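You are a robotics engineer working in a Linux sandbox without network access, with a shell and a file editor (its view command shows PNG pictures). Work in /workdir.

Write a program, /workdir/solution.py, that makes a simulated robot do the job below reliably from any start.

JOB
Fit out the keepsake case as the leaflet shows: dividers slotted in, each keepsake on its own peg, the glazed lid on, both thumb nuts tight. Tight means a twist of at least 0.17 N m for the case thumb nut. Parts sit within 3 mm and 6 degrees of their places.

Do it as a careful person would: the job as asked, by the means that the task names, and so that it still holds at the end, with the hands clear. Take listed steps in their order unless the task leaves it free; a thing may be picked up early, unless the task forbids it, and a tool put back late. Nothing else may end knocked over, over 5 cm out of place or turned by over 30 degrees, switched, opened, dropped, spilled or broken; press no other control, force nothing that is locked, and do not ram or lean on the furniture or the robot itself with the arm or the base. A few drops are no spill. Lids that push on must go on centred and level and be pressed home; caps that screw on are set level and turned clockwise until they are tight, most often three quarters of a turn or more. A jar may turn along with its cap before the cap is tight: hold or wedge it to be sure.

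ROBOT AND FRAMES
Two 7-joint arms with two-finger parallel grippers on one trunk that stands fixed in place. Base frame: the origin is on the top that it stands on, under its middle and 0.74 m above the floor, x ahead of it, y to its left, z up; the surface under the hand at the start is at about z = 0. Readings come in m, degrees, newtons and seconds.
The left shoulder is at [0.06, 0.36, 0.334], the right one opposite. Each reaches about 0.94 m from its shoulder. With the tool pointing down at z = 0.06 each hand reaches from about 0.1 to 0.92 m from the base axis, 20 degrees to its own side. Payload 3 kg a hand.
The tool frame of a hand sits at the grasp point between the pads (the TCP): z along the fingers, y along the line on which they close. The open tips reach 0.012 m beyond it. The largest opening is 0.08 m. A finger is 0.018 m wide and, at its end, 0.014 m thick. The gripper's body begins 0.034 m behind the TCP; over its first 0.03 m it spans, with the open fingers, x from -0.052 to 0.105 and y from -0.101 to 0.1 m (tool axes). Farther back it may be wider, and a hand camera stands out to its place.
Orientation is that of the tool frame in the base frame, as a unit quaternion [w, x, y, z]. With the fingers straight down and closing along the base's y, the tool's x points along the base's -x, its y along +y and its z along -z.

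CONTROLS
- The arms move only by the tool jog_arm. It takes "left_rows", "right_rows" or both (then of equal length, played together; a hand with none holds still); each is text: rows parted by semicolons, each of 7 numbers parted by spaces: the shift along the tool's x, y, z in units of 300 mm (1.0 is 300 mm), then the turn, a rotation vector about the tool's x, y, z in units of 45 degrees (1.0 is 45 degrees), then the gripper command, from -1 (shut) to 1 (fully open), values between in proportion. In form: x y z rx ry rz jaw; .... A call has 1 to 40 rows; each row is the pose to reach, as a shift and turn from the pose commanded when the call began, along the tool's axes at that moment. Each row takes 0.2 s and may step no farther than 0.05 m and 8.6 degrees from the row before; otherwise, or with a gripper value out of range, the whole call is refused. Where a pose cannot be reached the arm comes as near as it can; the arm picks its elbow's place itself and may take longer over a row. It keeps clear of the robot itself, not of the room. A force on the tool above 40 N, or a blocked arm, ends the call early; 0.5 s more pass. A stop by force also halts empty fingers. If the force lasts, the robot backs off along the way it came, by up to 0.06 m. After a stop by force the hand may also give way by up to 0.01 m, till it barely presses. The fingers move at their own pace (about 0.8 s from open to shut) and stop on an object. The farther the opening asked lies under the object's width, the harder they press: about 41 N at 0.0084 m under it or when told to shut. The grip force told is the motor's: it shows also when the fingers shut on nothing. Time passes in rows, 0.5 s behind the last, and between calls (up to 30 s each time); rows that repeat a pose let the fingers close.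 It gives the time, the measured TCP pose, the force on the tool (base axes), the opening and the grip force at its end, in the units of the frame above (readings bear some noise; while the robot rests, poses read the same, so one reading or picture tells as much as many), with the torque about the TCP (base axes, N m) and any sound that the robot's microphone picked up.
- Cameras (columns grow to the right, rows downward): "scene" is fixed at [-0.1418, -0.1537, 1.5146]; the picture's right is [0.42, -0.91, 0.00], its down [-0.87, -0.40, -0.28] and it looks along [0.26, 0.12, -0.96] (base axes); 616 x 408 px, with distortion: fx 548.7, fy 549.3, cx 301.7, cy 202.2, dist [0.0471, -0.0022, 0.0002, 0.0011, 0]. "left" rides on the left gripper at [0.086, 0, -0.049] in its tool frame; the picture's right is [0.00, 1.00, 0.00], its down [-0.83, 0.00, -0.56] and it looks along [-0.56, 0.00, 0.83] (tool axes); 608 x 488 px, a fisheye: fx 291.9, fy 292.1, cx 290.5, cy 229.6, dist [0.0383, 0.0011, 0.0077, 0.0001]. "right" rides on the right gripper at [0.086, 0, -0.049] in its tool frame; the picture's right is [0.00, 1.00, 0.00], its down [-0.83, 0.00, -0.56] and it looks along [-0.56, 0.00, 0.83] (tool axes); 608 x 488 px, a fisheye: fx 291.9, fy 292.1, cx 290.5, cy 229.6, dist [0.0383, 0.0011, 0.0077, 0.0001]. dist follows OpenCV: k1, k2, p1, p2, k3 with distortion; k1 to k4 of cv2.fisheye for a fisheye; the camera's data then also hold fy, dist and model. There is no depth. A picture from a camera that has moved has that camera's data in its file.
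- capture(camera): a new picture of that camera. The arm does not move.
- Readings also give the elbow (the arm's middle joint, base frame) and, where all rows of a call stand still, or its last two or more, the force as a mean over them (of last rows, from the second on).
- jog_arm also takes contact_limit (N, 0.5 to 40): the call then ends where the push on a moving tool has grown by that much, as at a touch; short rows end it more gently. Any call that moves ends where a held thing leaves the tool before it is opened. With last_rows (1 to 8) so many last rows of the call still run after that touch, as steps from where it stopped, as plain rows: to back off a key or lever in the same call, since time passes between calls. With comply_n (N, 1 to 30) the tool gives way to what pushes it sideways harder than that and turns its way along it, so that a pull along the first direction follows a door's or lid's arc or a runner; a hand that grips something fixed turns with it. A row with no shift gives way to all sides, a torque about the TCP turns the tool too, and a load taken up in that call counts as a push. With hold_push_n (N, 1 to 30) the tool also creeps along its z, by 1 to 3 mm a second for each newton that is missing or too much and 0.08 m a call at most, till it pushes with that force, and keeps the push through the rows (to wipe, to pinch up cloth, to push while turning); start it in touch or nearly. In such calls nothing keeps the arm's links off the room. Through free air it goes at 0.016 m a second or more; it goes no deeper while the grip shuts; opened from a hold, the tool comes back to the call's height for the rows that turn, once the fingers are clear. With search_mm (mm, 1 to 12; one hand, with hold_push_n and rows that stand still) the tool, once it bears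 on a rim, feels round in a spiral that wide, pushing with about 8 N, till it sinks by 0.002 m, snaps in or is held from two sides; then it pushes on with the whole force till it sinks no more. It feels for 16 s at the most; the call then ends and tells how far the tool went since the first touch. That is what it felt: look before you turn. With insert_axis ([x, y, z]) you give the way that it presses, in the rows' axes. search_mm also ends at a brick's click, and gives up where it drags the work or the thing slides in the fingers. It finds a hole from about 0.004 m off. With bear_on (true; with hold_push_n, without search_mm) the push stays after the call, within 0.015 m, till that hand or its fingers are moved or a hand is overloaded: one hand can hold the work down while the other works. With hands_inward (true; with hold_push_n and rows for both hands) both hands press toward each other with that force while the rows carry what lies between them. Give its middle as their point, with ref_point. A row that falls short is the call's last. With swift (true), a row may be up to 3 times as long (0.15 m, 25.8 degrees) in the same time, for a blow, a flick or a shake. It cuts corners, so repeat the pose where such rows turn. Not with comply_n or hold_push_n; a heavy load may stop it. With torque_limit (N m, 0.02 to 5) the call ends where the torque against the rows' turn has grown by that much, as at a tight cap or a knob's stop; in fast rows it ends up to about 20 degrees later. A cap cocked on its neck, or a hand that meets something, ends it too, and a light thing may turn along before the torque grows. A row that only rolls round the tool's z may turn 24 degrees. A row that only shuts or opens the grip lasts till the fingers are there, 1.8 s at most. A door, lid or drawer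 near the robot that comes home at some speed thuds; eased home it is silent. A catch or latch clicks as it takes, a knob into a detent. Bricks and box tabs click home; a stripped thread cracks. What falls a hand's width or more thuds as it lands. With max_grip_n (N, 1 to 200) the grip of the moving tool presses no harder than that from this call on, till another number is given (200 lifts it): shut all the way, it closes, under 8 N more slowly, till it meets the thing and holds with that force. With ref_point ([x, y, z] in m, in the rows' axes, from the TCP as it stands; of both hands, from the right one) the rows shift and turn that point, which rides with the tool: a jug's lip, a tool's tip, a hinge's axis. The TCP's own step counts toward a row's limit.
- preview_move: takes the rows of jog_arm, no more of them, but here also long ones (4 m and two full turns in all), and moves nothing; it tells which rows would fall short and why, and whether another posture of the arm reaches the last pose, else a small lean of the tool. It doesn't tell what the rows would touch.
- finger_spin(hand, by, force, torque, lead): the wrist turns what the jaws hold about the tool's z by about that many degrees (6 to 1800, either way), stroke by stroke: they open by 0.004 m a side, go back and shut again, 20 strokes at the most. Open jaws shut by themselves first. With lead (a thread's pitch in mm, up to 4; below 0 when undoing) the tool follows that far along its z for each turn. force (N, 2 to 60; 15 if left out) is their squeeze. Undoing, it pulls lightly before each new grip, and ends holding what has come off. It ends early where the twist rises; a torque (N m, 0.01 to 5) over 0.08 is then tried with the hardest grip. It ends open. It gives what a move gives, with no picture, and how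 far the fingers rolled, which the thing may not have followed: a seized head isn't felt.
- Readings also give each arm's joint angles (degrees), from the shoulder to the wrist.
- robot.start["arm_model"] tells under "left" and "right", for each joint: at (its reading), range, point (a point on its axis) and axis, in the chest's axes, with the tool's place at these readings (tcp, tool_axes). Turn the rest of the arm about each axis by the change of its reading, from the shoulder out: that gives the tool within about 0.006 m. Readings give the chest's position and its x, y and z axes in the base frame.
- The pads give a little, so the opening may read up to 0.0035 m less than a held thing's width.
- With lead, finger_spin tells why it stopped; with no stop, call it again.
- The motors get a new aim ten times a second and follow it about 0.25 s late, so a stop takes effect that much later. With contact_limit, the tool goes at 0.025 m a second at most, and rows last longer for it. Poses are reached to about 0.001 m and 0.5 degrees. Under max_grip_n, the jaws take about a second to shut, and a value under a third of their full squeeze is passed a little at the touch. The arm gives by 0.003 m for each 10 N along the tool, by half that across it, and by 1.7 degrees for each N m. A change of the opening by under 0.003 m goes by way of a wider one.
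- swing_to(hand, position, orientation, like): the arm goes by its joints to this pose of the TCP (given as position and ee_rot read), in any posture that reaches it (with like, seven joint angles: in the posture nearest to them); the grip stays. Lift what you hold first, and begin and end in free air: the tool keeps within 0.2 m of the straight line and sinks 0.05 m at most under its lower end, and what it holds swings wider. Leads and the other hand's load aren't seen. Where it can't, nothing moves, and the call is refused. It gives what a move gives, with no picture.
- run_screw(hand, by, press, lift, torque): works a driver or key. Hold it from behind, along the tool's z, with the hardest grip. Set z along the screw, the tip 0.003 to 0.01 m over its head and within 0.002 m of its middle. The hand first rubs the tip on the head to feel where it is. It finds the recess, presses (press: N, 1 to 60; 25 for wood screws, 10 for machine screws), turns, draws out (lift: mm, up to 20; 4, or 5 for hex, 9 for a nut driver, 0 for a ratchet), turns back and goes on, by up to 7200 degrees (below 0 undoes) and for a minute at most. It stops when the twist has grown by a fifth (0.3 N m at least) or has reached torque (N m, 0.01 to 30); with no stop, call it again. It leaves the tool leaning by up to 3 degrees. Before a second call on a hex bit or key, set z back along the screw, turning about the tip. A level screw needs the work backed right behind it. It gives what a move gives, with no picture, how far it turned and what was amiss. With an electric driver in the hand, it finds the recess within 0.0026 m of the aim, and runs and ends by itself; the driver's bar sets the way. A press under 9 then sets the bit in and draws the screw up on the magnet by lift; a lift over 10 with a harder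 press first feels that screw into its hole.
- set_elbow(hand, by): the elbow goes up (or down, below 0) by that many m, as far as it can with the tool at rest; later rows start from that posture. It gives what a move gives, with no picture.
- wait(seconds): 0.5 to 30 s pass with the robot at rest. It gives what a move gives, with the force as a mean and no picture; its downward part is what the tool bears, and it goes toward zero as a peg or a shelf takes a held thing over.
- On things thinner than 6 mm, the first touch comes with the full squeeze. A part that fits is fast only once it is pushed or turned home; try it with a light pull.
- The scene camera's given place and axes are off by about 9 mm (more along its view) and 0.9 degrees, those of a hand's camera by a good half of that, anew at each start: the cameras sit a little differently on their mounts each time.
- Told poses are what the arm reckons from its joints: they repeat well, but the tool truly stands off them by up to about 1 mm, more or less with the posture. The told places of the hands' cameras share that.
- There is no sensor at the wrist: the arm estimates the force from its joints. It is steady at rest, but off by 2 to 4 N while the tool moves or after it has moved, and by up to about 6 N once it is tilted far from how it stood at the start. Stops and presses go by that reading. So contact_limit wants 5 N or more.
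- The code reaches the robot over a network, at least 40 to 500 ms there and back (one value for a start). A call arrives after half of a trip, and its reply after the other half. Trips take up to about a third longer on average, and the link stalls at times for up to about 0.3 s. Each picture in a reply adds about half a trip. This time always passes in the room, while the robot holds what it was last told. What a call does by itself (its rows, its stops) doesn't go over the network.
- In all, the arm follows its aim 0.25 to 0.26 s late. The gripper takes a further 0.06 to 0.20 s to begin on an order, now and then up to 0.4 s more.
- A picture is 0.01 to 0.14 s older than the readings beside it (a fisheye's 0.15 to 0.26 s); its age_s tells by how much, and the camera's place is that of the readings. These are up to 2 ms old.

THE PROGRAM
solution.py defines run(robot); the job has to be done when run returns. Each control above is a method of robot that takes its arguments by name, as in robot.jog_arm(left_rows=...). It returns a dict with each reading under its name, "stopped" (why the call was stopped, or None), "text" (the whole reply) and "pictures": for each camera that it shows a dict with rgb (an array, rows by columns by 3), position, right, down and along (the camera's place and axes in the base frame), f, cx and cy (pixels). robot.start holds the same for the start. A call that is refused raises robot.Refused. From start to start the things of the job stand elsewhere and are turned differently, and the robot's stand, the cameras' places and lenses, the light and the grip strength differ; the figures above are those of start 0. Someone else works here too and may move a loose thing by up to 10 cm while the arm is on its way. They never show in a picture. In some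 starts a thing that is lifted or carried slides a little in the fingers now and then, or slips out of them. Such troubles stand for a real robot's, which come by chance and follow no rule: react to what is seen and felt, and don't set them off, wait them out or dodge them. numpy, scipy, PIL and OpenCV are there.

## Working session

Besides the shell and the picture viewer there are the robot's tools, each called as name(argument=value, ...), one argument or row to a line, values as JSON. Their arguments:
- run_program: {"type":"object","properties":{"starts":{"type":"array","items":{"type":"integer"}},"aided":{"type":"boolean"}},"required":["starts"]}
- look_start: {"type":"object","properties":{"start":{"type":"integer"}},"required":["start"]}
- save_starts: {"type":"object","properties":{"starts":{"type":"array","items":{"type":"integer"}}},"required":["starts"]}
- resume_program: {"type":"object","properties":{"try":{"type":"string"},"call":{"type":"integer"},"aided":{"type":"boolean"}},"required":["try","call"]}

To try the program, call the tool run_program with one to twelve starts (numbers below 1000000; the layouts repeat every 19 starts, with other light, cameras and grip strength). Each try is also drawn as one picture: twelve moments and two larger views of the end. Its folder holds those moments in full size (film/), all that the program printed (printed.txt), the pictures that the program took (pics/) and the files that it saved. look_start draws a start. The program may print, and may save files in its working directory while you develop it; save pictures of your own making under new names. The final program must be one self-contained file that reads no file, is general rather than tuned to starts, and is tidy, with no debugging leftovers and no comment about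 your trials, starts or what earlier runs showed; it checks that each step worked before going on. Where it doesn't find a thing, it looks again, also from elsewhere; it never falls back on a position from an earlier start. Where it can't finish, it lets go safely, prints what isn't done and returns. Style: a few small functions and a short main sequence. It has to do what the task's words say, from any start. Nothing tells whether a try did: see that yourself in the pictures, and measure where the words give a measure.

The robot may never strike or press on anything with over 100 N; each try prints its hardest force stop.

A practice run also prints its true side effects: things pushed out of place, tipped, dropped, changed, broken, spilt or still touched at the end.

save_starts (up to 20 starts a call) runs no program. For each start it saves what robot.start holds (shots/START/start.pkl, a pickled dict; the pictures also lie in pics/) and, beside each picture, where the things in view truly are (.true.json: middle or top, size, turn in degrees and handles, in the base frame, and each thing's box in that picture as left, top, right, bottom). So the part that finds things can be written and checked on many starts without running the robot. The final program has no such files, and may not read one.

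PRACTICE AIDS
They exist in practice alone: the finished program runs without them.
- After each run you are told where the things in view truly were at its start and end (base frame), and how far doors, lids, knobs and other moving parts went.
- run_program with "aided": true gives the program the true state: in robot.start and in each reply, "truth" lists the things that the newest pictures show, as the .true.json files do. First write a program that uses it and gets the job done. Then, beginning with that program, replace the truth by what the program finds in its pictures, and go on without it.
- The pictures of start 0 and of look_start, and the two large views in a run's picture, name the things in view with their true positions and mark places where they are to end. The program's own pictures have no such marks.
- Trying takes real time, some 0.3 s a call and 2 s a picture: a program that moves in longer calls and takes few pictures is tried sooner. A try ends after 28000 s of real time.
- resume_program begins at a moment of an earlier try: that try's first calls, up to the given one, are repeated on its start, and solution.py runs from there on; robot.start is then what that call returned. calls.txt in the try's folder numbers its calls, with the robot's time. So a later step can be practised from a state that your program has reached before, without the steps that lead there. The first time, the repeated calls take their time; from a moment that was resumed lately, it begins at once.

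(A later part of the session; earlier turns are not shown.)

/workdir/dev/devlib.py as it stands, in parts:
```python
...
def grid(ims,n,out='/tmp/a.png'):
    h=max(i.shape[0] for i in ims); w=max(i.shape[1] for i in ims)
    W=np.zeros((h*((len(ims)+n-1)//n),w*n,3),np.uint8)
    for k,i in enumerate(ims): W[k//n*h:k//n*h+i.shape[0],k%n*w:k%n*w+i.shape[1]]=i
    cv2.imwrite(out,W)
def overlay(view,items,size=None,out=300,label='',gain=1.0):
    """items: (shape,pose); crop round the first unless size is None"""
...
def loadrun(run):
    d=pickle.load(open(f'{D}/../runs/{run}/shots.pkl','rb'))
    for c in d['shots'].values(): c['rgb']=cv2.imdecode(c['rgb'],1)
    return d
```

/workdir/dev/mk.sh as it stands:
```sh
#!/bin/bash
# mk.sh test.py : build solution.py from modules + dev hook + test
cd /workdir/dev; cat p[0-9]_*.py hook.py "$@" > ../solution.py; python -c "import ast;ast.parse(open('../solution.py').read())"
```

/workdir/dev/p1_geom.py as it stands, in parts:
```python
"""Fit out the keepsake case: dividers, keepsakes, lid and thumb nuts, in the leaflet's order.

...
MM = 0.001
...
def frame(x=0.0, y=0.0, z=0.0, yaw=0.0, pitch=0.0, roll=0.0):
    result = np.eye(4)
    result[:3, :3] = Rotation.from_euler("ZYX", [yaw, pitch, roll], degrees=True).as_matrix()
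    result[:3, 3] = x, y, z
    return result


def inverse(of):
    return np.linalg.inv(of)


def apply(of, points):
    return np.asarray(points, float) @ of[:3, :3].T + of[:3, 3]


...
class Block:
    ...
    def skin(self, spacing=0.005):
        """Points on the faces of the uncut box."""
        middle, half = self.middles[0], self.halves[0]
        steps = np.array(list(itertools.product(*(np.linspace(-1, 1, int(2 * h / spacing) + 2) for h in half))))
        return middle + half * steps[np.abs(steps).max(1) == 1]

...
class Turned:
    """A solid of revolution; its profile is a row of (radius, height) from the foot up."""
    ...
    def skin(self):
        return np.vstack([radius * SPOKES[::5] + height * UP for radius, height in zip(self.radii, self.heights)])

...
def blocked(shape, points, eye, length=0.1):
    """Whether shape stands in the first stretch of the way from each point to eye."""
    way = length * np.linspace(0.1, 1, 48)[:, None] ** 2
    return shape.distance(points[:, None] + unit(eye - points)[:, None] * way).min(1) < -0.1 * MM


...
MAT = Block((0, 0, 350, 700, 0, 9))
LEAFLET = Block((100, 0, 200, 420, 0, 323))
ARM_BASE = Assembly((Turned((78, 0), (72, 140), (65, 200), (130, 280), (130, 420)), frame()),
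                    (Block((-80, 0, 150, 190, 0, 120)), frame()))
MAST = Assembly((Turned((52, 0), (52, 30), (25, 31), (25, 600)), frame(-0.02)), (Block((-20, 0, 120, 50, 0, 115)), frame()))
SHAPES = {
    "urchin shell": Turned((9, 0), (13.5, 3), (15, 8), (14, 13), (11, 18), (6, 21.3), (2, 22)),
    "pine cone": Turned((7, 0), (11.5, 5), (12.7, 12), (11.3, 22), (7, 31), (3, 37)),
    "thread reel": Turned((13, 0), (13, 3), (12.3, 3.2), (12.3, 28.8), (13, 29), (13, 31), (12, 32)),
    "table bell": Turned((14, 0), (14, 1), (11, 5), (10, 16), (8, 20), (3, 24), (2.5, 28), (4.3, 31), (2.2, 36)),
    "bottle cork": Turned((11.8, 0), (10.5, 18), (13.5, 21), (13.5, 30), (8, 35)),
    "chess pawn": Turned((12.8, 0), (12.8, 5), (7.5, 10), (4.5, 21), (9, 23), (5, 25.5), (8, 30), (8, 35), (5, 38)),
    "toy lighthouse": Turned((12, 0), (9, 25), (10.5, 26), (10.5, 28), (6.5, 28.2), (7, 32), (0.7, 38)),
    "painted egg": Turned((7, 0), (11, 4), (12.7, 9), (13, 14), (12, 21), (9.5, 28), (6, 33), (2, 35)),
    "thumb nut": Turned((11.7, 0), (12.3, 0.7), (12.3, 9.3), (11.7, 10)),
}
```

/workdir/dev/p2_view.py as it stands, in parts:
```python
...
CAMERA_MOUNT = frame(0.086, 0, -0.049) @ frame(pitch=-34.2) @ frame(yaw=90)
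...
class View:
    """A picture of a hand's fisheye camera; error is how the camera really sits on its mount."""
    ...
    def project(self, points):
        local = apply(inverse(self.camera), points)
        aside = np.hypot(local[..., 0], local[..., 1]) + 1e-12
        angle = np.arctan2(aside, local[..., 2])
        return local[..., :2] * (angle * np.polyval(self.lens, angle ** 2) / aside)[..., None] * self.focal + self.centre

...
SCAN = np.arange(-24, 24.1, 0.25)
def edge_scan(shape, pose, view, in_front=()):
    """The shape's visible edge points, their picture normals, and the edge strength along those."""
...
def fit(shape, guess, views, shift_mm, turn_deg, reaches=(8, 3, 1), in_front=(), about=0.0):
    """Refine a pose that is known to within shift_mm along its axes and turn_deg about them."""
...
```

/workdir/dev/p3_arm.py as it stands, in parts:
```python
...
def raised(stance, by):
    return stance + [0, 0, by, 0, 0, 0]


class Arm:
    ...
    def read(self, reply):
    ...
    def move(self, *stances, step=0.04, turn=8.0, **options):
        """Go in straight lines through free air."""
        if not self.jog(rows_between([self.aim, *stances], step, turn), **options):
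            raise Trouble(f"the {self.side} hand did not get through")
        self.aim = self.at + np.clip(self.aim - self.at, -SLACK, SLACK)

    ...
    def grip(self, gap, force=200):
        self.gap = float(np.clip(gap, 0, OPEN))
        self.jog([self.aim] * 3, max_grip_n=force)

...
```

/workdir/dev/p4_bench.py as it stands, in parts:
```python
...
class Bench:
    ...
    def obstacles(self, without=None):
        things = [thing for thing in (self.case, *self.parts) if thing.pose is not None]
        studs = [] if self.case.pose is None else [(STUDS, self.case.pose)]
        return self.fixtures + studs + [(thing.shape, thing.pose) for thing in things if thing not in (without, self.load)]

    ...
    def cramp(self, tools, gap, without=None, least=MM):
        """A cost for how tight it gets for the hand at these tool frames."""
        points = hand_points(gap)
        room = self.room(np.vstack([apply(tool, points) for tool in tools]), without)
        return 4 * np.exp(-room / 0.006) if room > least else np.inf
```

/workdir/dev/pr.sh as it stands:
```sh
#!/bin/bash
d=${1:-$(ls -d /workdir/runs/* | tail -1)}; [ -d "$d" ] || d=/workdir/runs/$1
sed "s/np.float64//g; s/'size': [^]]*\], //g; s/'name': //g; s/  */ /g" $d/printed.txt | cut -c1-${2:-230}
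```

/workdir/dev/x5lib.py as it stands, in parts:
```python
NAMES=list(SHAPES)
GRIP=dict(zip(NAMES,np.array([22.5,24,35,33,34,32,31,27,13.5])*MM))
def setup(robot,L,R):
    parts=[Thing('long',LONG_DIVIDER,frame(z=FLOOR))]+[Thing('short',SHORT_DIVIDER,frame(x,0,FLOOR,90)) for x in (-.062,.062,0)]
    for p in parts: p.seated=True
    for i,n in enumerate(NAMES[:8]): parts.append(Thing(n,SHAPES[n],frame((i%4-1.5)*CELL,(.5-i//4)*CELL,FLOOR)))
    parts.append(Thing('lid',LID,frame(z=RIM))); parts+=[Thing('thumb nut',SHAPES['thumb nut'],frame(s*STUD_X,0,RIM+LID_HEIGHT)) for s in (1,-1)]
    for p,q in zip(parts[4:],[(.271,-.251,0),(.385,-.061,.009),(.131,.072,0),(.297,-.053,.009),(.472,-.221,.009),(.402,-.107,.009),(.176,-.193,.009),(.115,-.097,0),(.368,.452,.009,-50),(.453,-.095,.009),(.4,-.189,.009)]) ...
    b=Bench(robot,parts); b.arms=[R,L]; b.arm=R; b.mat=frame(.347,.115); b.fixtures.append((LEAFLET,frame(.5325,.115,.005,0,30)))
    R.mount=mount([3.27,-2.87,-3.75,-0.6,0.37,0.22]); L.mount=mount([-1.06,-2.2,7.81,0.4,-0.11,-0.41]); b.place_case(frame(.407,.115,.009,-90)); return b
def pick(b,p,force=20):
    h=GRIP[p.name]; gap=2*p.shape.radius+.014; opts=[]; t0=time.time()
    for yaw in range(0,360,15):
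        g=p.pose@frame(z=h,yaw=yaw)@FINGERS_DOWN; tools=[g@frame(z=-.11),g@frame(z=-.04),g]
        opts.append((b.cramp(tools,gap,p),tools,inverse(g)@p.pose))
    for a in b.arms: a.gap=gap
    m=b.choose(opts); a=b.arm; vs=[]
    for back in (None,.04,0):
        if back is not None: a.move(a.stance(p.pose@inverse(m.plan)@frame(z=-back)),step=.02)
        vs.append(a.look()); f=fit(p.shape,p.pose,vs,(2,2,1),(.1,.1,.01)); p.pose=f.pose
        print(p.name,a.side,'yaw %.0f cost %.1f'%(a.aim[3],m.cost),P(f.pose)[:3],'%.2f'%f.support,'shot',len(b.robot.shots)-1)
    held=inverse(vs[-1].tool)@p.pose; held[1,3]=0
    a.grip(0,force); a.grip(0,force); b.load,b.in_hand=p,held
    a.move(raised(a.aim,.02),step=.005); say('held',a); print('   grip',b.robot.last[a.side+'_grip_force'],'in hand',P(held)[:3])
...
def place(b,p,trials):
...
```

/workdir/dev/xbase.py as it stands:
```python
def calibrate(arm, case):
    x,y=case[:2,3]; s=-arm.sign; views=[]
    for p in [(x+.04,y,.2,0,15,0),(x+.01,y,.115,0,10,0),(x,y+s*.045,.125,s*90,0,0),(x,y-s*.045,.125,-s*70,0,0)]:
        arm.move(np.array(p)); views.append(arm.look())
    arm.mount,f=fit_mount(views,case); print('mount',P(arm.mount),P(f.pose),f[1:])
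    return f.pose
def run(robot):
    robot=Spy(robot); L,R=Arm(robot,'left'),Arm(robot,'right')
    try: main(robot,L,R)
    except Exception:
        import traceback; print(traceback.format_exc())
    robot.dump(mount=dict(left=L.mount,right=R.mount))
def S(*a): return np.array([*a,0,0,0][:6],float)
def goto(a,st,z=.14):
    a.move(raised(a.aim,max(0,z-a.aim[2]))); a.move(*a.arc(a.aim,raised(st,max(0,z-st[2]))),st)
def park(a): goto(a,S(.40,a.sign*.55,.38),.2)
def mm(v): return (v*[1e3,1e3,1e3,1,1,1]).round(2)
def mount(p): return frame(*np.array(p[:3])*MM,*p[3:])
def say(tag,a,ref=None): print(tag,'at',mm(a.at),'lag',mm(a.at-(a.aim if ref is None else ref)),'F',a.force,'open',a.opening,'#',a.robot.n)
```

```bash
cd /workdir/dev; sed -i 's/(65, 200), (130, 280), (130, 420))/(65, 200), (65, 420))/' p1_geom.py; cat > prof.py <<'E'
from devlib import *
from scipy.optimize import least_squares
mnt=lambda p: frame(*np.array(p[:3])*MM,*p[3:])
M=dict(right=mnt([3.27,-2.87,-3.75,-0.6,0.37,0.22]),left=mnt([-1.06,-2.2,7.81,0.4,-0.11,-0.41]))
s=loadrun('014_start0')['shots']
idx={'pine cone': [0, 1, 2, 3], 'thread reel': [4, 5, 6, 7], 'table bell': [8, 9, 10, 11], 'bottle cork': [12, 13, 14, 15], 'chess pawn': [16, 17, 18, 19], 'thumb nut': [20, 21, 22, 23], 'urchin shell': [24, 25, 26, 27], 'painted egg': [28, 29, 30, 31],'toy lighthouse':[24,26,28,29,30,31]}
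pos=dict(zip(list(SHAPES),[(.271,-.251,0),(.385,-.061,.009),(.131,.072,0),(.297,-.053,.009),(.472,-.221,.009),(.402,-.107,.009),(.176,-.193,.009),(.115,-.097,0),(.453,-.095,.009)]))
init={
 "urchin shell": [(9,0),(13.5,3),(15,7),(15,11),(13,16),(9,20),(3,22)],
 "pine cone": [(8,0),(12,5),(13.2,12),(12,22),(7.5,31),(3,37)],
 "thread reel": [(12.5,0),(13,.6),(13,3),(12,3.4),(12,28.6),(13,29),(13,31.3),(12.3,32)],
 "table bell": [(14,0),(14,1),(11,5),(10,16),(8,20),(3,24),(2.5,28),(4.3,31),(2.2,36)],
 "bottle cork": [(11.8,0),(10.5,18),(13.5,21),(13.5,30),(8,35)],
 "chess pawn": [(12.8,0),(12.8,5),(7.5,10),(4.5,20),(9,22),(5,24.5),(8,29),(8,34),(5,38)],
 "toy lighthouse": [(12,0),(9,25),(10.5,26),(10.5,28),(6.5,28.2),(7,32),(0.7,38)],
 "painted egg": [(7,0),(11,4),(12.7,9),(13,14),(12,21),(9.5,28),(6,33),(2,35)],
 "thumb nut": [(11.7,0),(12.3,.7),(12.3,9.3),(11.7,10)]}
def sdf(prof,r,z):
    poly=np.vstack([[-5,0],prof,[-5,prof[-1,1]]]); p=np.stack([r,z],-1)[...,None,:]; a,b=poly[:-1],poly[1:]
    t=np.clip(((p-a)*(b-a)).sum(-1)/((b-a)**2).sum(-1),0,1); d=np.linalg.norm(p-a-t[...,None]*(b-a),axis=-1).min(-1)
    inside=(z>0)&(z<prof[-1,1])&(r<np.interp(z,prof[:,1],prof[:,0])); return np.where(inside,-d,d)
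def rays(v,px):
    q=(px-v.centre)/v.focal; td=np.linalg.norm(q,axis=1); t=td.copy()
    for _ in range(8): t=td/np.polyval(v.lens,t*t)
    return np.c_[q/td[:,None]*np.sin(t)[:,None],np.cos(t)]@v.camera[:3,:3].T
ims=[]
for n in (sys.argv[1:] or init):
    vs=[View(s[k],s[k]['opening'],M[s[k]['hand']]) for k in idx[n]]
    p0=np.array(init[n],float); prof=p0.copy(); c=np.array(pos[n]); offs=np.zeros((len(vs),3)); N=len(p0)
    f=fit(Turned(*prof),frame(*c),vs,(1,1,.3),(.01,.01,.01)); offs[:]=(f.pose[:3,3]-c)*1e3
    for it,win in enumerate((4,3,2,1.5,1.2,1)):
        data=[]
        for v,o in zip(vs,offs):
            pose=frame(*(c+o*MM)); pts,nr,sc=edge_scan(Turned(*prof),pose,v)
            if len(pts)<10: data.append(None); continue
            w=sc*np.exp(-.5*(SCAN/win)**2)*((sc>=np.roll(sc,1,1))&(sc>=np.roll(sc,-1,1))); at=w.argmax(1); ok=w.max(1)>2.5
            d=rays(v,(v.project(apply(pose,pts))+nr*SCAN[at][:,None])[ok]); e=(v.camera[:3,3]-c)*1e3
            t0=((apply(pose,pts)[ok]-v.camera[:3,3])*d).sum(1)*1e3
            data.append(e+d[:,None]*(t0[:,None]+np.linspace(-5,5,21))[...,None])
        def unpack(x):
            pr=np.c_[x[:N],np.r_[0,x[N:2*N-2],p0[-1,1]]]; pr[:,1]=np.maximum.accumulate(pr[:,1])+np.arange(N)*1e-4; return pr,x[2*N-2:].reshape(-1,3)
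        def res(x):
            pr,of=unpack(x); out=[(pr-p0).ravel()*.25,(of-of.mean(0)).ravel()*3,of.mean(0)*[.3,.3,1]]
            for Pp,o in zip(data,of):
                if Pp is not None: q=Pp-o; out.append(sdf(pr,np.hypot(q[...,0],q[...,1]),q[...,2]).min(1))
            return np.concatenate(out)
        r=least_squares(res,np.r_[prof[:,0],prof[1:-1,1],offs.ravel()],loss='soft_l1',f_scale=.25,max_nfev=12); prof,offs=unpack(r.x)
    print('    "%s": Turned(%s),'%(n,', '.join('(%g, %g)'%(round(a,1),round(b,1)) for a,b in prof)),'#',offs.mean(0).round(1),offs.std(0).round(1),np.median(np.abs(r.fun)).round(2))
    ims+=[overlay(vs[k],[(Turned(*prof),frame(*(c+offs[k]*MM)))],.05,300,n,1.4) for k in (0,1,3)]
grid(ims,6)
E
time python prof.py
```

```text
    "urchin shell": Turned((8.5, 0), (14, 3.4), (15, 6.9), (15.1, 11.3), (13.4, 16.4), (9.2, 19.5), (3, 22)), # [-0.  -0.2  0.2] [0.4 0.  0. ] 0.17
    "pine cone": Turned((6.8, 0), (10.6, 4.7), (14, 13.6), (12.6, 21.2), (8.1, 30), (3.1, 37)), # [-0.1  0.1 -0.9] [0.1 0.1 0.2] 0.14
    "thread reel": Turned((21, 0), (13, 0.9), (13, 3), (13.1, 3.5), (10.9, 30.8), (15.7, 30.8), (8.7, 31.3), (12.7, 32)), # [-0.3  0.1 -0.5] [0.2 0.2 0.1] 0.06
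    "table bell": Turned((13.7, 0), (14, 1.4), (11.7, 1.4), (9.8, 17.5), (3.8, 17.5), (2.9, 24.5), (2.8, 31.1), (4.6, 31.1), (1.8, 36)), # [-0.  -0.3 -0.6] [0.1 0.1 0.1] 0.07
    "bottle cork": Turned((11.9, 0), (10.4, 18.1), (13.4, 20.9), (13.6, 29.3), (7.8, 35)), # [-0.1 -0.3 -0.6] [0.  0.  0.2] 0.08
    "chess pawn": Turned((12.1, 0), (12.9, 7.5), (7.7, 9), (4.8, 22.8), (9.8, 23.3), (5.4, 23.9), (8.1, 30.5), (6.9, 35.7), (2.1, 38)), # [-0.  -0.3 -0.8] [0.  0.1 0.2] 0.07
    "toy lighthouse": Turned((12.7, 0), (8.4, 26.7), (19.7, 26.8), (10.5, 26.8), (6.4, 26.8), (7.1, 31.8), (-0.3, 38)), # [-1.1  0.4 -0.1] [0.3 0.1 0.2] 0.13
    "painted egg": Turned((5.9, 0), (10.4, 3.5), (12.4, 8.2), (13.4, 14.8), (12.4, 21.3), (9.7, 27.8), (5.7, 32.6), (0.2, 35)), # [-0.8  0.7 -0.3] [0.  0.2 0.3] 0.15
    "thumb nut": Turned((22.7, 0), (12.2, 0.8), (11.1, 10.3), (19.5, 10.3)), # [ 0.1 -0.2 -1. ] [0. 0. 0.] 0.03
real	1m43.316s
user	2m15.972s
sys	0m0.252s
```

View /tmp/a.png

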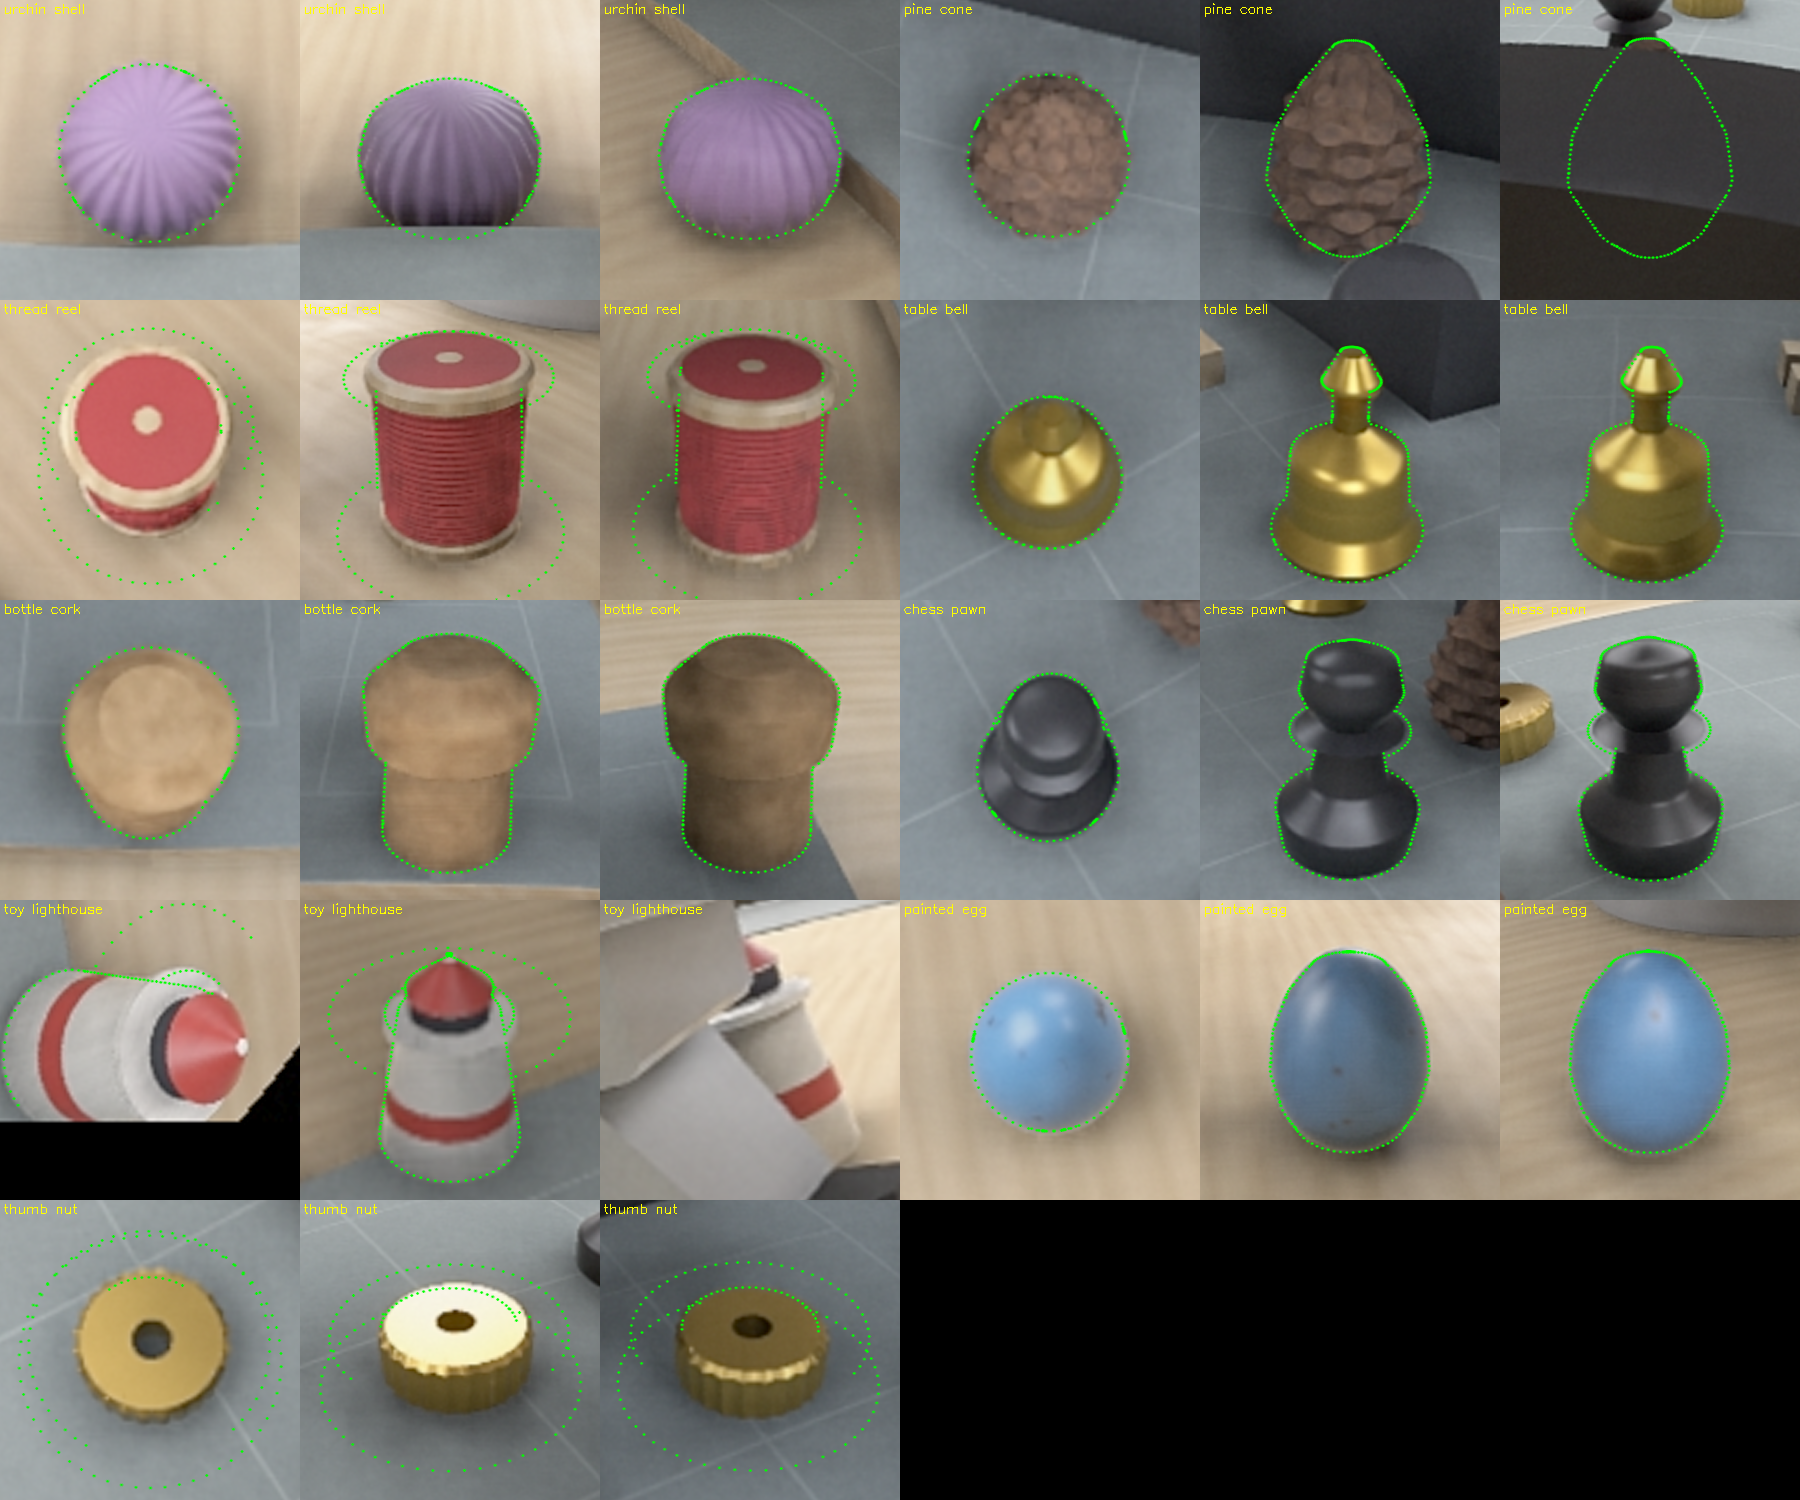

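```bash
cd /workdir/dev; python - <<'E'
s=open('p1_geom.py').read()
a=s.index('SHAPES = {')
s=s[:a]+'''SHAPES = {
    "urchin shell": Turned((8.5, 0), (13.5, 3.4), (15, 7), (15, 11.3), (13.3, 16.4), (9.2, 19.7), (3, 22)),
    "pine cone": Turned((7, 0), (11, 4.7), (13.4, 13.6), (12.4, 21.2), (8.1, 30), (3.1, 37)),
    "thread reel": Turned((12.3, 0), (13, 0.7), (13, 3), (11.7, 3.4), (11.7, 28.6), (13, 29), (13, 31.3), (12.3, 32)),
    "table bell": Turned((13.7, 0), (14, 1.2), (11.2, 4.5), (9.8, 17.5), (3, 23.5), (2.8, 29), (4.6, 31.1), (1.8, 36)),
    "bottle cork": Turned((11.9, 0), (10.4, 18.1), (13.4, 20.9), (13.6, 29.3), (7.8, 35)),
    "chess pawn": Turned((12.3, 0), (12.9, 6.5), (7.5, 10.5), (4.8, 22), (9.8, 23.3), (5.4, 24.5), (8.1, 30.5), (7.2, 35.5), (2.5, 38)),
    "toy lighthouse": Turned((12.3, 0), (8.6, 25.5), (10.5, 25.8), (10.5, 27), (6.4, 27.2), (7.1, 31.8), (0.7, 38)),
    "painted egg": Turned((5.9, 0), (10.4, 3.5), (12.4, 8.2), (13.2, 14.8), (12.3, 21.3), (9.7, 27.8), (5.7, 32.6), (1, 35)),
    "thumb nut": Turned((11.5, 0), (12.3, 0.8), (12.3, 9.2), (11.5, 10)),
}
'''
open('p1_geom.py','w').write(s)
s=open('x5lib.py').read()
s=s.replace("opts.append((b.cramp(tools,gap,p),tools,inverse(g)@p.pose))","hid=np.mean([blocked(sh,apply(inverse(po)@p.pose,p.shape.skin()),apply(inverse(po)@g,CAMERA_MOUNT[:3,3])) for sh,po in front(b,p)],axis=0)>0\n        opts.append((b.cramp(tools+[g@frame(z=-.02)],gap,p)+3*hid.mean(),tools,inverse(g)@p.pose))")
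s=s.replace("f=fit(p.shape,p.pose,vs,(2,2,1),(.1,.1,.01))","f=fit(p.shape,frame(*p.pose[:2,3],z0),vs,(2,2,.7),(.1,.1,.01),in_front=front(b,p))").replace("a=b.arm; vs=[]","a=b.arm; vs=[]; z0=p.pose[2,3]")
s=s.replace("def pick(","def front(b,p): return b.obstacles(p)+[(MAT,b.mat@frame(z=-MM))]\ndef pick(")
s=s.replace("[22.5,24,35,33,34,32,31,27,13.5]","[21.5,24,35,33,34,32,31,26,13.5]")
open('x5lib.py','w').write(s)
E
cat > x5.py <<'E'
def main(robot,L,R):
    robot.loud=True; b=setup(robot,L,R)
    for p in b.parts[4:12]:
        print('=====',p.name,robot.n)
        try:
            pick(b,p)
            place(b,p,{'thread reel':[(1.5,0),(2.5,0),(-2,0),(0,2),(0,0)],'chess pawn':[(0,1.5),(0,-2.5),(-2.5,0),(0,0)],'toy lighthouse':[(0,2),(0,-2),(2,0),(-2,0),(0,0)]}.get(p.name,[(0,0)]))
        except Trouble as e:
            print('TROUBLE',e); b.load=None; b.arm.grip(b.arm.opening+.004); b.arm.move(raised(b.arm.aim,.06))
    b.park()
E
./mk.sh xbase.py x5lib.py x5.py
```

```text
(no output)
```

resume_program(
  try="008_start0",
  call=147,
  aided=true,
)

```text
start 0: the program ran to its end; ended at 520 s after 231 calls; force stops 0; side effects: none; picture: runs/015_start0/film.png
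truly, at the start (base frame, m): keepsake case middle [0.407, 0.115, 0.046], turned -90.0 degrees; long divider middle [0.289, 0.115, 0.022], turned -90.0 degrees; short divider middle [0.242, 0.195, 0.022], turned -90.0 degrees; short divider middle [0.242, 0.035, 0.022], turned -90.0 degrees; short divider middle [0.197, 0.115, 0.022], turned -90.0 degrees; urchin shell middle [0.271, -0.251, 0.011], turned 7.0 degrees; pine cone middle [0.385, -0.061, 0.028], turned -73.0 degrees; thread reel middle [0.131, 0.072, 0.016], turned 82.0 degrees; table bell middle [0.297, -0.053, 0.027], turned -177.0 degrees; bottle cork middle [0.472, -0.221, 0.027], turned -78.0 degrees; chess pawn middle [0.402, -0.107, 0.028], turned -66.0 degrees; toy lighthouse middle [0.176, -0.193, 0.028], turned -145.0 degrees; painted egg middle [0.115, -0.097, 0.017], turned 172.0 degrees; glazed case lid middle [0.368, 0.452, 0.017], turned -50.0 degrees; case thumb nut middle [0.453, -0.095, 0.014], turned 23.0 degrees; case thumb nut middle [0.4, -0.189, 0.014], turned -60.0 degrees
truly, at the end (base frame, m): keepsake case middle [0.407, 0.115, 0.046], turned -90.0 degrees; long divider middle [0.406, 0.114, 0.03], turned -90.0 degrees; short divider middle [0.406, 0.177, 0.03], turned 180.0 degrees; short divider middle [0.407, 0.053, 0.03], turned -180.0 degrees; short divider middle [0.406, 0.115, 0.03], turned 180.0 degrees; urchin shell middle [0.438, 0.208, 0.028], turned 18.0 degrees; pine cone middle [0.437, 0.146, 0.036], turned 3.0 degrees; thread reel middle [0.218, 0.095, 0.025], turned 65.0 degrees; table bell middle [0.438, 0.022, 0.035], turned -132.0 degrees; bottle cork middle [0.375, 0.207, 0.035], turned -17.0 degrees; chess pawn middle [0.376, 0.146, 0.036],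 turned 48.0 degrees; toy lighthouse middle [0.376, 0.084, 0.036], turned -37.0 degrees; painted egg middle [0.376, 0.021, 0.034], turned -112.0 degrees; glazed case lid middle [0.368, 0.452, 0.017], turned -49.0 degrees; case thumb nut middle [0.453, -0.095, 0.014], turned 23.0 degrees; case thumb nut middle [0.4, -0.189, 0.014], turned -60.0 degrees
oll 0
   in-hand  [ 0.07  0.01 -0.14 -0.   -0.16 -0.68] 0.86 139 shot 36
   case [406.58 115.24   9.41 -89.8   -0.    -0.06] (np.float64(0.8391959798994975), 199)
   offset (0, 2) height left -0.3 F [ 0.3 -2.6  1.2] lag [ 0.19 -0.8 ]
   #186 jog_arm t=455 stopped in row 13 (left hand): the force on the tool changed by as much as was asked; the commanded pose now lies on the row's line, as far along as the tool got ["stopped in row 13 (left hand): the force on the tool changed by as much as was asked; the commanded pose now lies on the row's line, as far along as the tool got"]
   offset (0, -2) height left -0.9 F [-0.5 -1.3  1.3] lag [0.32 0.7 ]
   offset (2, 0) height left -0.6 F [ 1.2 -0.4  5.2] lag [ 0.9  -0.61]
   #192 jog_arm t=465 stopped in row 8 (left hand): the force on the tool changed by as much as was asked; the commanded pose now lies on the row's line, as far along as the tool got ["stopped in row 8 (left hand): the force on the tool changed by as much as was asked; the commanded pose now lies on the row's line, as far along as the tool got"]
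   offset (-2, 0) height left 6.9 F [-0.2 -0.4 -0.2] lag [-0.4  -0.48]
   offset (0, 0) height left -0.9 F [ 0.3 -1.3  1.2] lag [ 0.3 -0.2]
   in-hand down [ 0.31  0.09  0.73 -0.   -0.8   0.69] 0.46 140 shot 37
   released at [376.3   84.4   46.    -0.57   0.34  -0.  ] lag [ 0.3  -0.1  -0.33 -0.17  0.25 -0.08] F [ 0.1 -1.2  0.3] open 0.0232 # 198
   truth [([0.376, 0.084, 0.036], 0, [0.017, 0.055])] [375.69  84.13] [0.407, 0.115, 0.046] shot 38
===== painted egg 203
painted egg left yaw -165 cost 0.1 [115.07 -96.52  -0.41] 1.00 shot 39
painted egg left yaw -165 cost 0.1 [115.19 -96.13   0.23] 0.96 shot 40
painted egg left yaw -165 cost 0.1 [115.2  -96.14   0.17] 0.93 shot 41
held at [ 114.2   -95.8    46.6  -164.94   -0.24    0.08] lag [-0.5   0.32  0.37  0.06 -0.24  0.06] F [-0.7 -1.   0.2] open 0.0239 # 216
   grip 20.1 in hand [ 1.44  0.   26.45]
   place yaw -90 room 0.4 roll -5
   in-hand  [ 0.5   0.1   0.3  -0.   -0.04 -0.01] 0.96 127 shot 42
   case [406.54 115.34   9.3  -90.14  -0.06   0.07] (np.float64(0.7899159663865546), 119)
   offset (0, 0) height left -0.7 F [-1.4 -0.8  4.1] lag [ 0.11 -0.27]
   in-hand down [0.09 0.63 0.42 0.   0.34 1.21] 0.86 127 shot 43
   released at [379.    20.2   43.6  -90.17   2.1   -4.7 ] lag [ 0.51 -0.27  1.28 -0.05 -0.13 -0.45] F [-0.7 -0.5  4.6] open 0.0259 # 225
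   truth [([0.376, 0.021, 0.034], 0, [0.017, 0.052])] [375.31  22.42] [0.407, 0.115, 0.046] shot 44
```

```bash
cd /workdir; dev/pr.sh "" 200
```

```text
===== urchin shell 0
urchin shell left yaw -150 cost 0.7 [ 271.15 -251.07 -0.02] 0.85 shot 0
urchin shell left yaw -150 cost 0.7 [ 271.58 -250.83 0.53] 0.77 shot 1
urchin shell left yaw -150 cost 0.7 [ 271.81 -250.69 0.65] 0.75 shot 2
held at [ 270.8 -251. 42.6 -150.09 -0.22 -0.06] lag [-0.4 -0.17 0.1 -0.09 -0.22 -0.06] F [ 0.2 -0.6 0.5] open 0.0286 # 14
 grip 19.8 in hand [ 1.73 0. 22.34]
 place yaw -136 room -1.4 roll -5
 in-hand [-0.14 0.06 1.47 0. 2.04 -0.66] 0.79 81 shot 3
 case [405.69 115.76 9.13 -90.17 -0.09 0.11] ((0.8909952606635071), 211)
 #20 jog_arm t=226 stopped in row 9 (left hand): the force on the tool changed by as much as was asked; the commanded pose now lies on the row's line, as far along as the tool got ["stopped in row 9 (
 offset (0, 0) height left 4.7 F [ 0.5 -0.1 2.1] lag [-0.47 -0.13]
 in-hand down [-0.53 -0.39 1.23 -0. 0.51 -0.97] 0.54 78 shot 4
 released at [ 435.2 206. 44.9 -135.52 3.93 -2.35] lag [-0.4 0.5 0.2 -0.04 0.06 0.15] F [-1.4 1.5 2.4] open 0.0304 # 23
 truth [([0.438, 0.208, 0.028], 0, [0.017, 0.039])] [436.96 208.67] [0.407, 0.115, 0.046] shot 5
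===== pine cone 28
pine cone right yaw 105 cost 1.8 [385.44 -62.58 9.93] 0.73 shot 6
pine cone right yaw 105 cost 1.8 [385.55 -62.78 9.15] 0.67 shot 7
pine cone right yaw 105 cost 1.8 [385.58 -62.26 8.51] 0.69 shot 8
held at [385.4 -63. 52.5 105.11 -0.09 0.07] lag [-0.14 -0.22 -0.5 0.11 -0.09 0.08] F [-0.6 -0.1 -0.9] open 0.0247 # 42
 grip 19.8 in hand [-0.61 0. 24.53]
 place yaw 180 room 1.8 roll 0
 in-hand [-0.32 0.97 -0.05 0. 0.22 1.2 ] 0.77 130 shot 9
 case [406.76 114.28 9.14 -89.92 -0.02 0.01] ((0.9151785714285714), 224)
 offset (0, 0) height left -0.6 F [-0.5 -1.5 4.5] lag [0.47 0.1 ]
 in-hand down [ 0.13 0.03 0.15 -0. -0.82 0.08] 0.34 131 shot 10
 released at [438.9 145.3 40.6 180.34 0.11 0. ] lag [ 0.27 0. 1.25 0.01 0.23 -0.11] F [-0.3 -0.5 0.2] open 0.0286 # 51
 truth [([0.437, 0.146, 0.036], 0, [0.017, 0.054])] [437.71 145.32] [0.407, 0.115, 0.046] shot 11
===== thread reel 56
thread reel right yaw 180 cost 0.1 [130.27 71.26 -1.08] 0.81 shot 12
thread reel right yaw 180 cost 0.1 [129.62 71.23 -1.74] 0.79 shot 13
thread reel right yaw 180 cost 0.1 [130.17 71.37 -1.3 ] 0.67 shot 14
held at [130.1 71. 53. 180.34 0.11 0. ] lag [ 0.47 -0.2 -0.1 0.3 0.12 0.01] F [-0.2 -0.1 -1.9] open 0.0248 # 69
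 grip 18.7 in hand [ 0.26 0. 34.19]
 #71 jog_arm t=292 stopped in row 11 (right hand): the held thing left the tool; the commanded pose is now the measured one ['stopped in row 11 (right hand): the held thing left the tool; the commande
TROUBLE the right hand did not get through
===== table bell 73
table bell right yaw 45 cost 0.2 [297.53 -53.39 8.33] 1.00 shot 15
table bell right yaw 45 cost 0.2 [297.34 -53.13 8.03] 0.96 shot 16
table bell right yaw 45 cost 0.2 [297.04 -53.37 8.66] 0.94 shot 17
held at [297.3 -52.7 61.2 44.92 0.15 -0.06] lag [-0.01 0.44 0.17 -0.08 0.19 -0.04] F [-1.2 0.8 -3.1] open 0.0076 # 86
 grip 28.4 in hand [ 0.56 0. 32.85]
 place yaw 90 room 5.8 roll 0
 in-hand [-0.28 -0.14 -0.59 -0. -0.59 -0.79] 0.80 106 shot 18
 case [406.98 114.24 9.19 -89.95 0.07 0.05] ((0.94375), 160)
 #92 jog_arm t=322 stopped in row 14 (right hand): the force on the tool changed by as much as was asked; the commanded pose now lies on the row's line, as far along as the tool got ["stopped in row 1
 offset (0, 0) height left 1.2 F [-0.9 -0.2 0.3] lag [0.45 0.43]
 in-hand down [-1.69 -1.74 -1.17 -0. 1.41 -1.91] 0.38 105 shot 19
 released at [438.1 22.6 50.9 90.08 0.32 0. ] lag [ 0. 0. -0.1 0. 0. 0. ] F [-0.5 0.2 0.2] open 0.0115 # 95
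 truth [([0.438, 0.022, 0.035], 0, [0.017, 0.053])] [438.07 21.27] [0.407, 0.115, 0.046] shot 20
===== bottle cork 100
bottle cork right yaw 60 cost 0.0 [ 472.4 -221.02 8.27] 0.87 shot 21
bottle cork right yaw 60 cost 0.0 [ 472.23 -221.1 8.53] 0.94 shot 22
bottle cork right yaw 60 cost 0.0 [ 472.24 -221.12 8.41] 0.92 shot 23
held at [ 472.1 -221. 62.1 59.75 -0.1 -0.06] lag [-0.11 0.1 -0.5 -0.25 -0.09 -0.03] F [-0.4 -0.6 -2.3] open 0.0263 # 113
 grip 17.9 in hand [-0.69 0. 34.04]
 place yaw 134 room 2.0 roll 0
 in-hand [-0.75 0.2 0.27 -0. 0.72 0.75] 0.96 114 shot 24
 case [406.6 114.13 8.91 -89.88 0.02 0.07] ((0.9344262295081968), 122)
 #119 jog_arm t=355 stopped in row 13 (right hand): the force on the tool changed by as much as was asked; the commanded pose now lies on the row's line, as far along as the tool got ["stopped in row 
 offset (0, 0) height left -0.4 F [-1.2 -1. 1. ] lag [0.22 0.33]
 in-hand down [-0.68 0.33 0.42 -0. 0.55 1.14] 0.92 112 shot 25
 released at [376.2 206.9 50.4 134.35 -0. 0. ] lag [ 0.1 0. 0. -0. 0. 0. ] F [-0.5 -0.5 0.5] open 0.0301 # 122
 truth [([0.375, 0.207, 0.035], 0, [0.017, 0.052])] [375.4 207.07] [0.407, 0.115, 0.046] shot 26
===== chess pawn 127
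chess pawn right yaw 45 cost 0.2 [ 402.17 -107.24 8.1 ] 0.92 shot 27
chess pawn right yaw 45 cost 0.2 [ 402.45 -106.93 7.43] 0.87 shot 28
chess pawn right yaw 45 cost 0.2 [ 402.2 -107.07 8.2 ] 0.79 shot 29
held at [ 402.5 -107.4 59.4 45.13 -0.04 0.11] lag [ 0.07 -0.45 -0.03 0.13 0. 0.1 ] F [-0.7 -0.8 -2.6] open 0.0157 # 140
 grip 18.6 in hand [ 0.05 0. 31.69]
 place yaw 150 room 4.9 roll 0
 in-hand [ 2.43 -0.33 0.39 0. -3.66 -1.16] 0.89 109 shot 30
 case [406.72 115.16 8.86 -89.37 0.02 -0.03] ((0.9281437125748503), 167)
 offset (0, 1.5) height left -0.7 F [-0.1 -2. 4.9] lag [-0.26 -0.3 ]
 #149 jog_arm t=395 stopped in row 9 (right hand): the force on the tool changed by as much as was asked; the commanded pose now lies on the row's line, as far along as the tool got ["stopped in row 9
 offset (0, -2.5) height left 6.9 F [-0.8 -0.5 -0.1] lag [-0.03 -0.38]
 #152 jog_arm t=399 stopped in row 9 (right hand): the force on the tool changed by as much as was asked; the commanded pose now lies on the row's line, as far along as the tool got ["stopped in row 9
 offset (-2.5, 0) height left 6.8 F [-1.3 -0.3 -0.8] lag [0.08 0.56]
 #155 jog_arm t=403 stopped in row 10 (right hand): the force on the tool changed by as much as was asked; the commanded pose now lies on the row's line, as far along as the tool got ["stopped in row 
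 offset (0, 0) height left 4.5 F [ 0.3 -0.7 -0.1] lag [-0.2 -0.91]
 in-hand down [ 1.49 -0.95 1.3 -0. -2.23 -1.64] 0.84 111 shot 31
 released at [375.3 145.3 53.4 150.34 0.11 -0.03] lag [ 0. 0.3 0.3 -0. 0.42 0.24] F [ 0.2 -1. -0.3] open 0.0194 # 158
 truth [([0.376, 0.146, 0.036], 0, [0.017, 0.055])] [375.38 145.81] [0.407, 0.115, 0.046] shot 32
===== toy lighthouse 163
toy lighthouse left yaw -105 cost 0.7 [ 175.79 -192.89 9.69] 0.97 shot 33
toy lighthouse left yaw -105 cost 0.7 [ 175.73 -193.15 8.91] 0.92 shot 34
toy lighthouse left yaw -105 cost 0.7 [ 175.62 -192.92 9.22] 0.86 shot 35
held at [ 176.5 -192.4 59.5 -105.11 -0.05 0.25] lag [-0.3 0.5 -0.41 -0.11 -0.03 0.24] F [-0.2 -1.3 0.1] open 0.0203 # 177
 grip 19.4 in hand [-0.2 0. 30.94]
 place yaw 0 room 3.9 roll 0
 in-hand [ 0.07 0.01 -0.14 -0. -0.16 -0.68] 0.86 139 shot 36
 case [406.58 115.24 9.41 -89.8 -0. -0.06] ((0.8391959798994975), 199)
 offset (0, 2) height left -0.3 F [ 0.3 -2.6 1.2] lag [ 0.19 -0.8 ]
 #186 jog_arm t=455 stopped in row 13 (left hand): the force on the tool changed by as much as was asked; the commanded pose now lies on the row's line, as far along as the tool got ["stopped in row 1
 offset (0, -2) height left -0.9 F [-0.5 -1.3 1.3] lag [0.32 0.7 ]
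 offset (2, 0) height left -0.6 F [ 1.2 -0.4 5.2] lag [ 0.9 -0.61]
 #192 jog_arm t=465 stopped in row 8 (left hand): the force on the tool changed by as much as was asked; the commanded pose now lies on the row's line, as far along as the tool got ["stopped in row 8 
 offset (-2, 0) height left 6.9 F [-0.2 -0.4 -0.2] lag [-0.4 -0.48]
 offset (0, 0) height left -0.9 F [ 0.3 -1.3 1.2] lag [ 0.3 -0.2]
 in-hand down [ 0.31 0.09 0.73 -0. -0.8 0.69] 0.46 140 shot 37
 released at [376.3 84.4 46. -0.57 0.34 -0. ] lag [ 0.3 -0.1 -0.33 -0.17 0.25 -0.08] F [ 0.1 -1.2 0.3] open 0.0232 # 198
 truth [([0.376, 0.084, 0.036], 0, [0.017, 0.055])] [375.69 84.13] [0.407, 0.115, 0.046] shot 38
===== painted egg 203
painted egg left yaw -165 cost 0.1 [115.07 -96.52 -0.41] 1.00 shot 39
painted egg left yaw -165 cost 0.1 [115.19 -96.13 0.23] 0.96 shot 40
painted egg left yaw -165 cost 0.1 [115.2 -96.14 0.17] 0.93 shot 41
held at [ 114.2 -95.8 46.6 -164.94 -0.24 0.08] lag [-0.5 0.32 0.37 0.06 -0.24 0.06] F [-0.7 -1. 0.2] open 0.0239 # 216
 grip 20.1 in hand [ 1.44 0. 26.45]
 place yaw -90 room 0.4 roll -5
 in-hand [ 0.5 0.1 0.3 -0. -0.04 -0.01] 0.96 127 shot 42
 case [406.54 115.34 9.3 -90.14 -0.06 0.07] ((0.7899159663865546), 119)
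 offset (0, 0) height left -0.7 F [-1.4 -0.8 4.1] lag [ 0.11 -0.27]
 in-hand down [0.09 0.63 0.42 0. 0.34 1.21] 0.86 127 shot 43
 released at [379. 20.2 43.6 -90.17 2.1 -4.7 ] lag [ 0.51 -0.27 1.28 -0.05 -0.13 -0.45] F [-0.7 -0.5 4.6] open 0.0259 # 225
 truth [([0.376, 0.021, 0.034], 0, [0.017, 0.052])] [375.31 22.42] [0.407, 0.115, 0.046] shot 44
```

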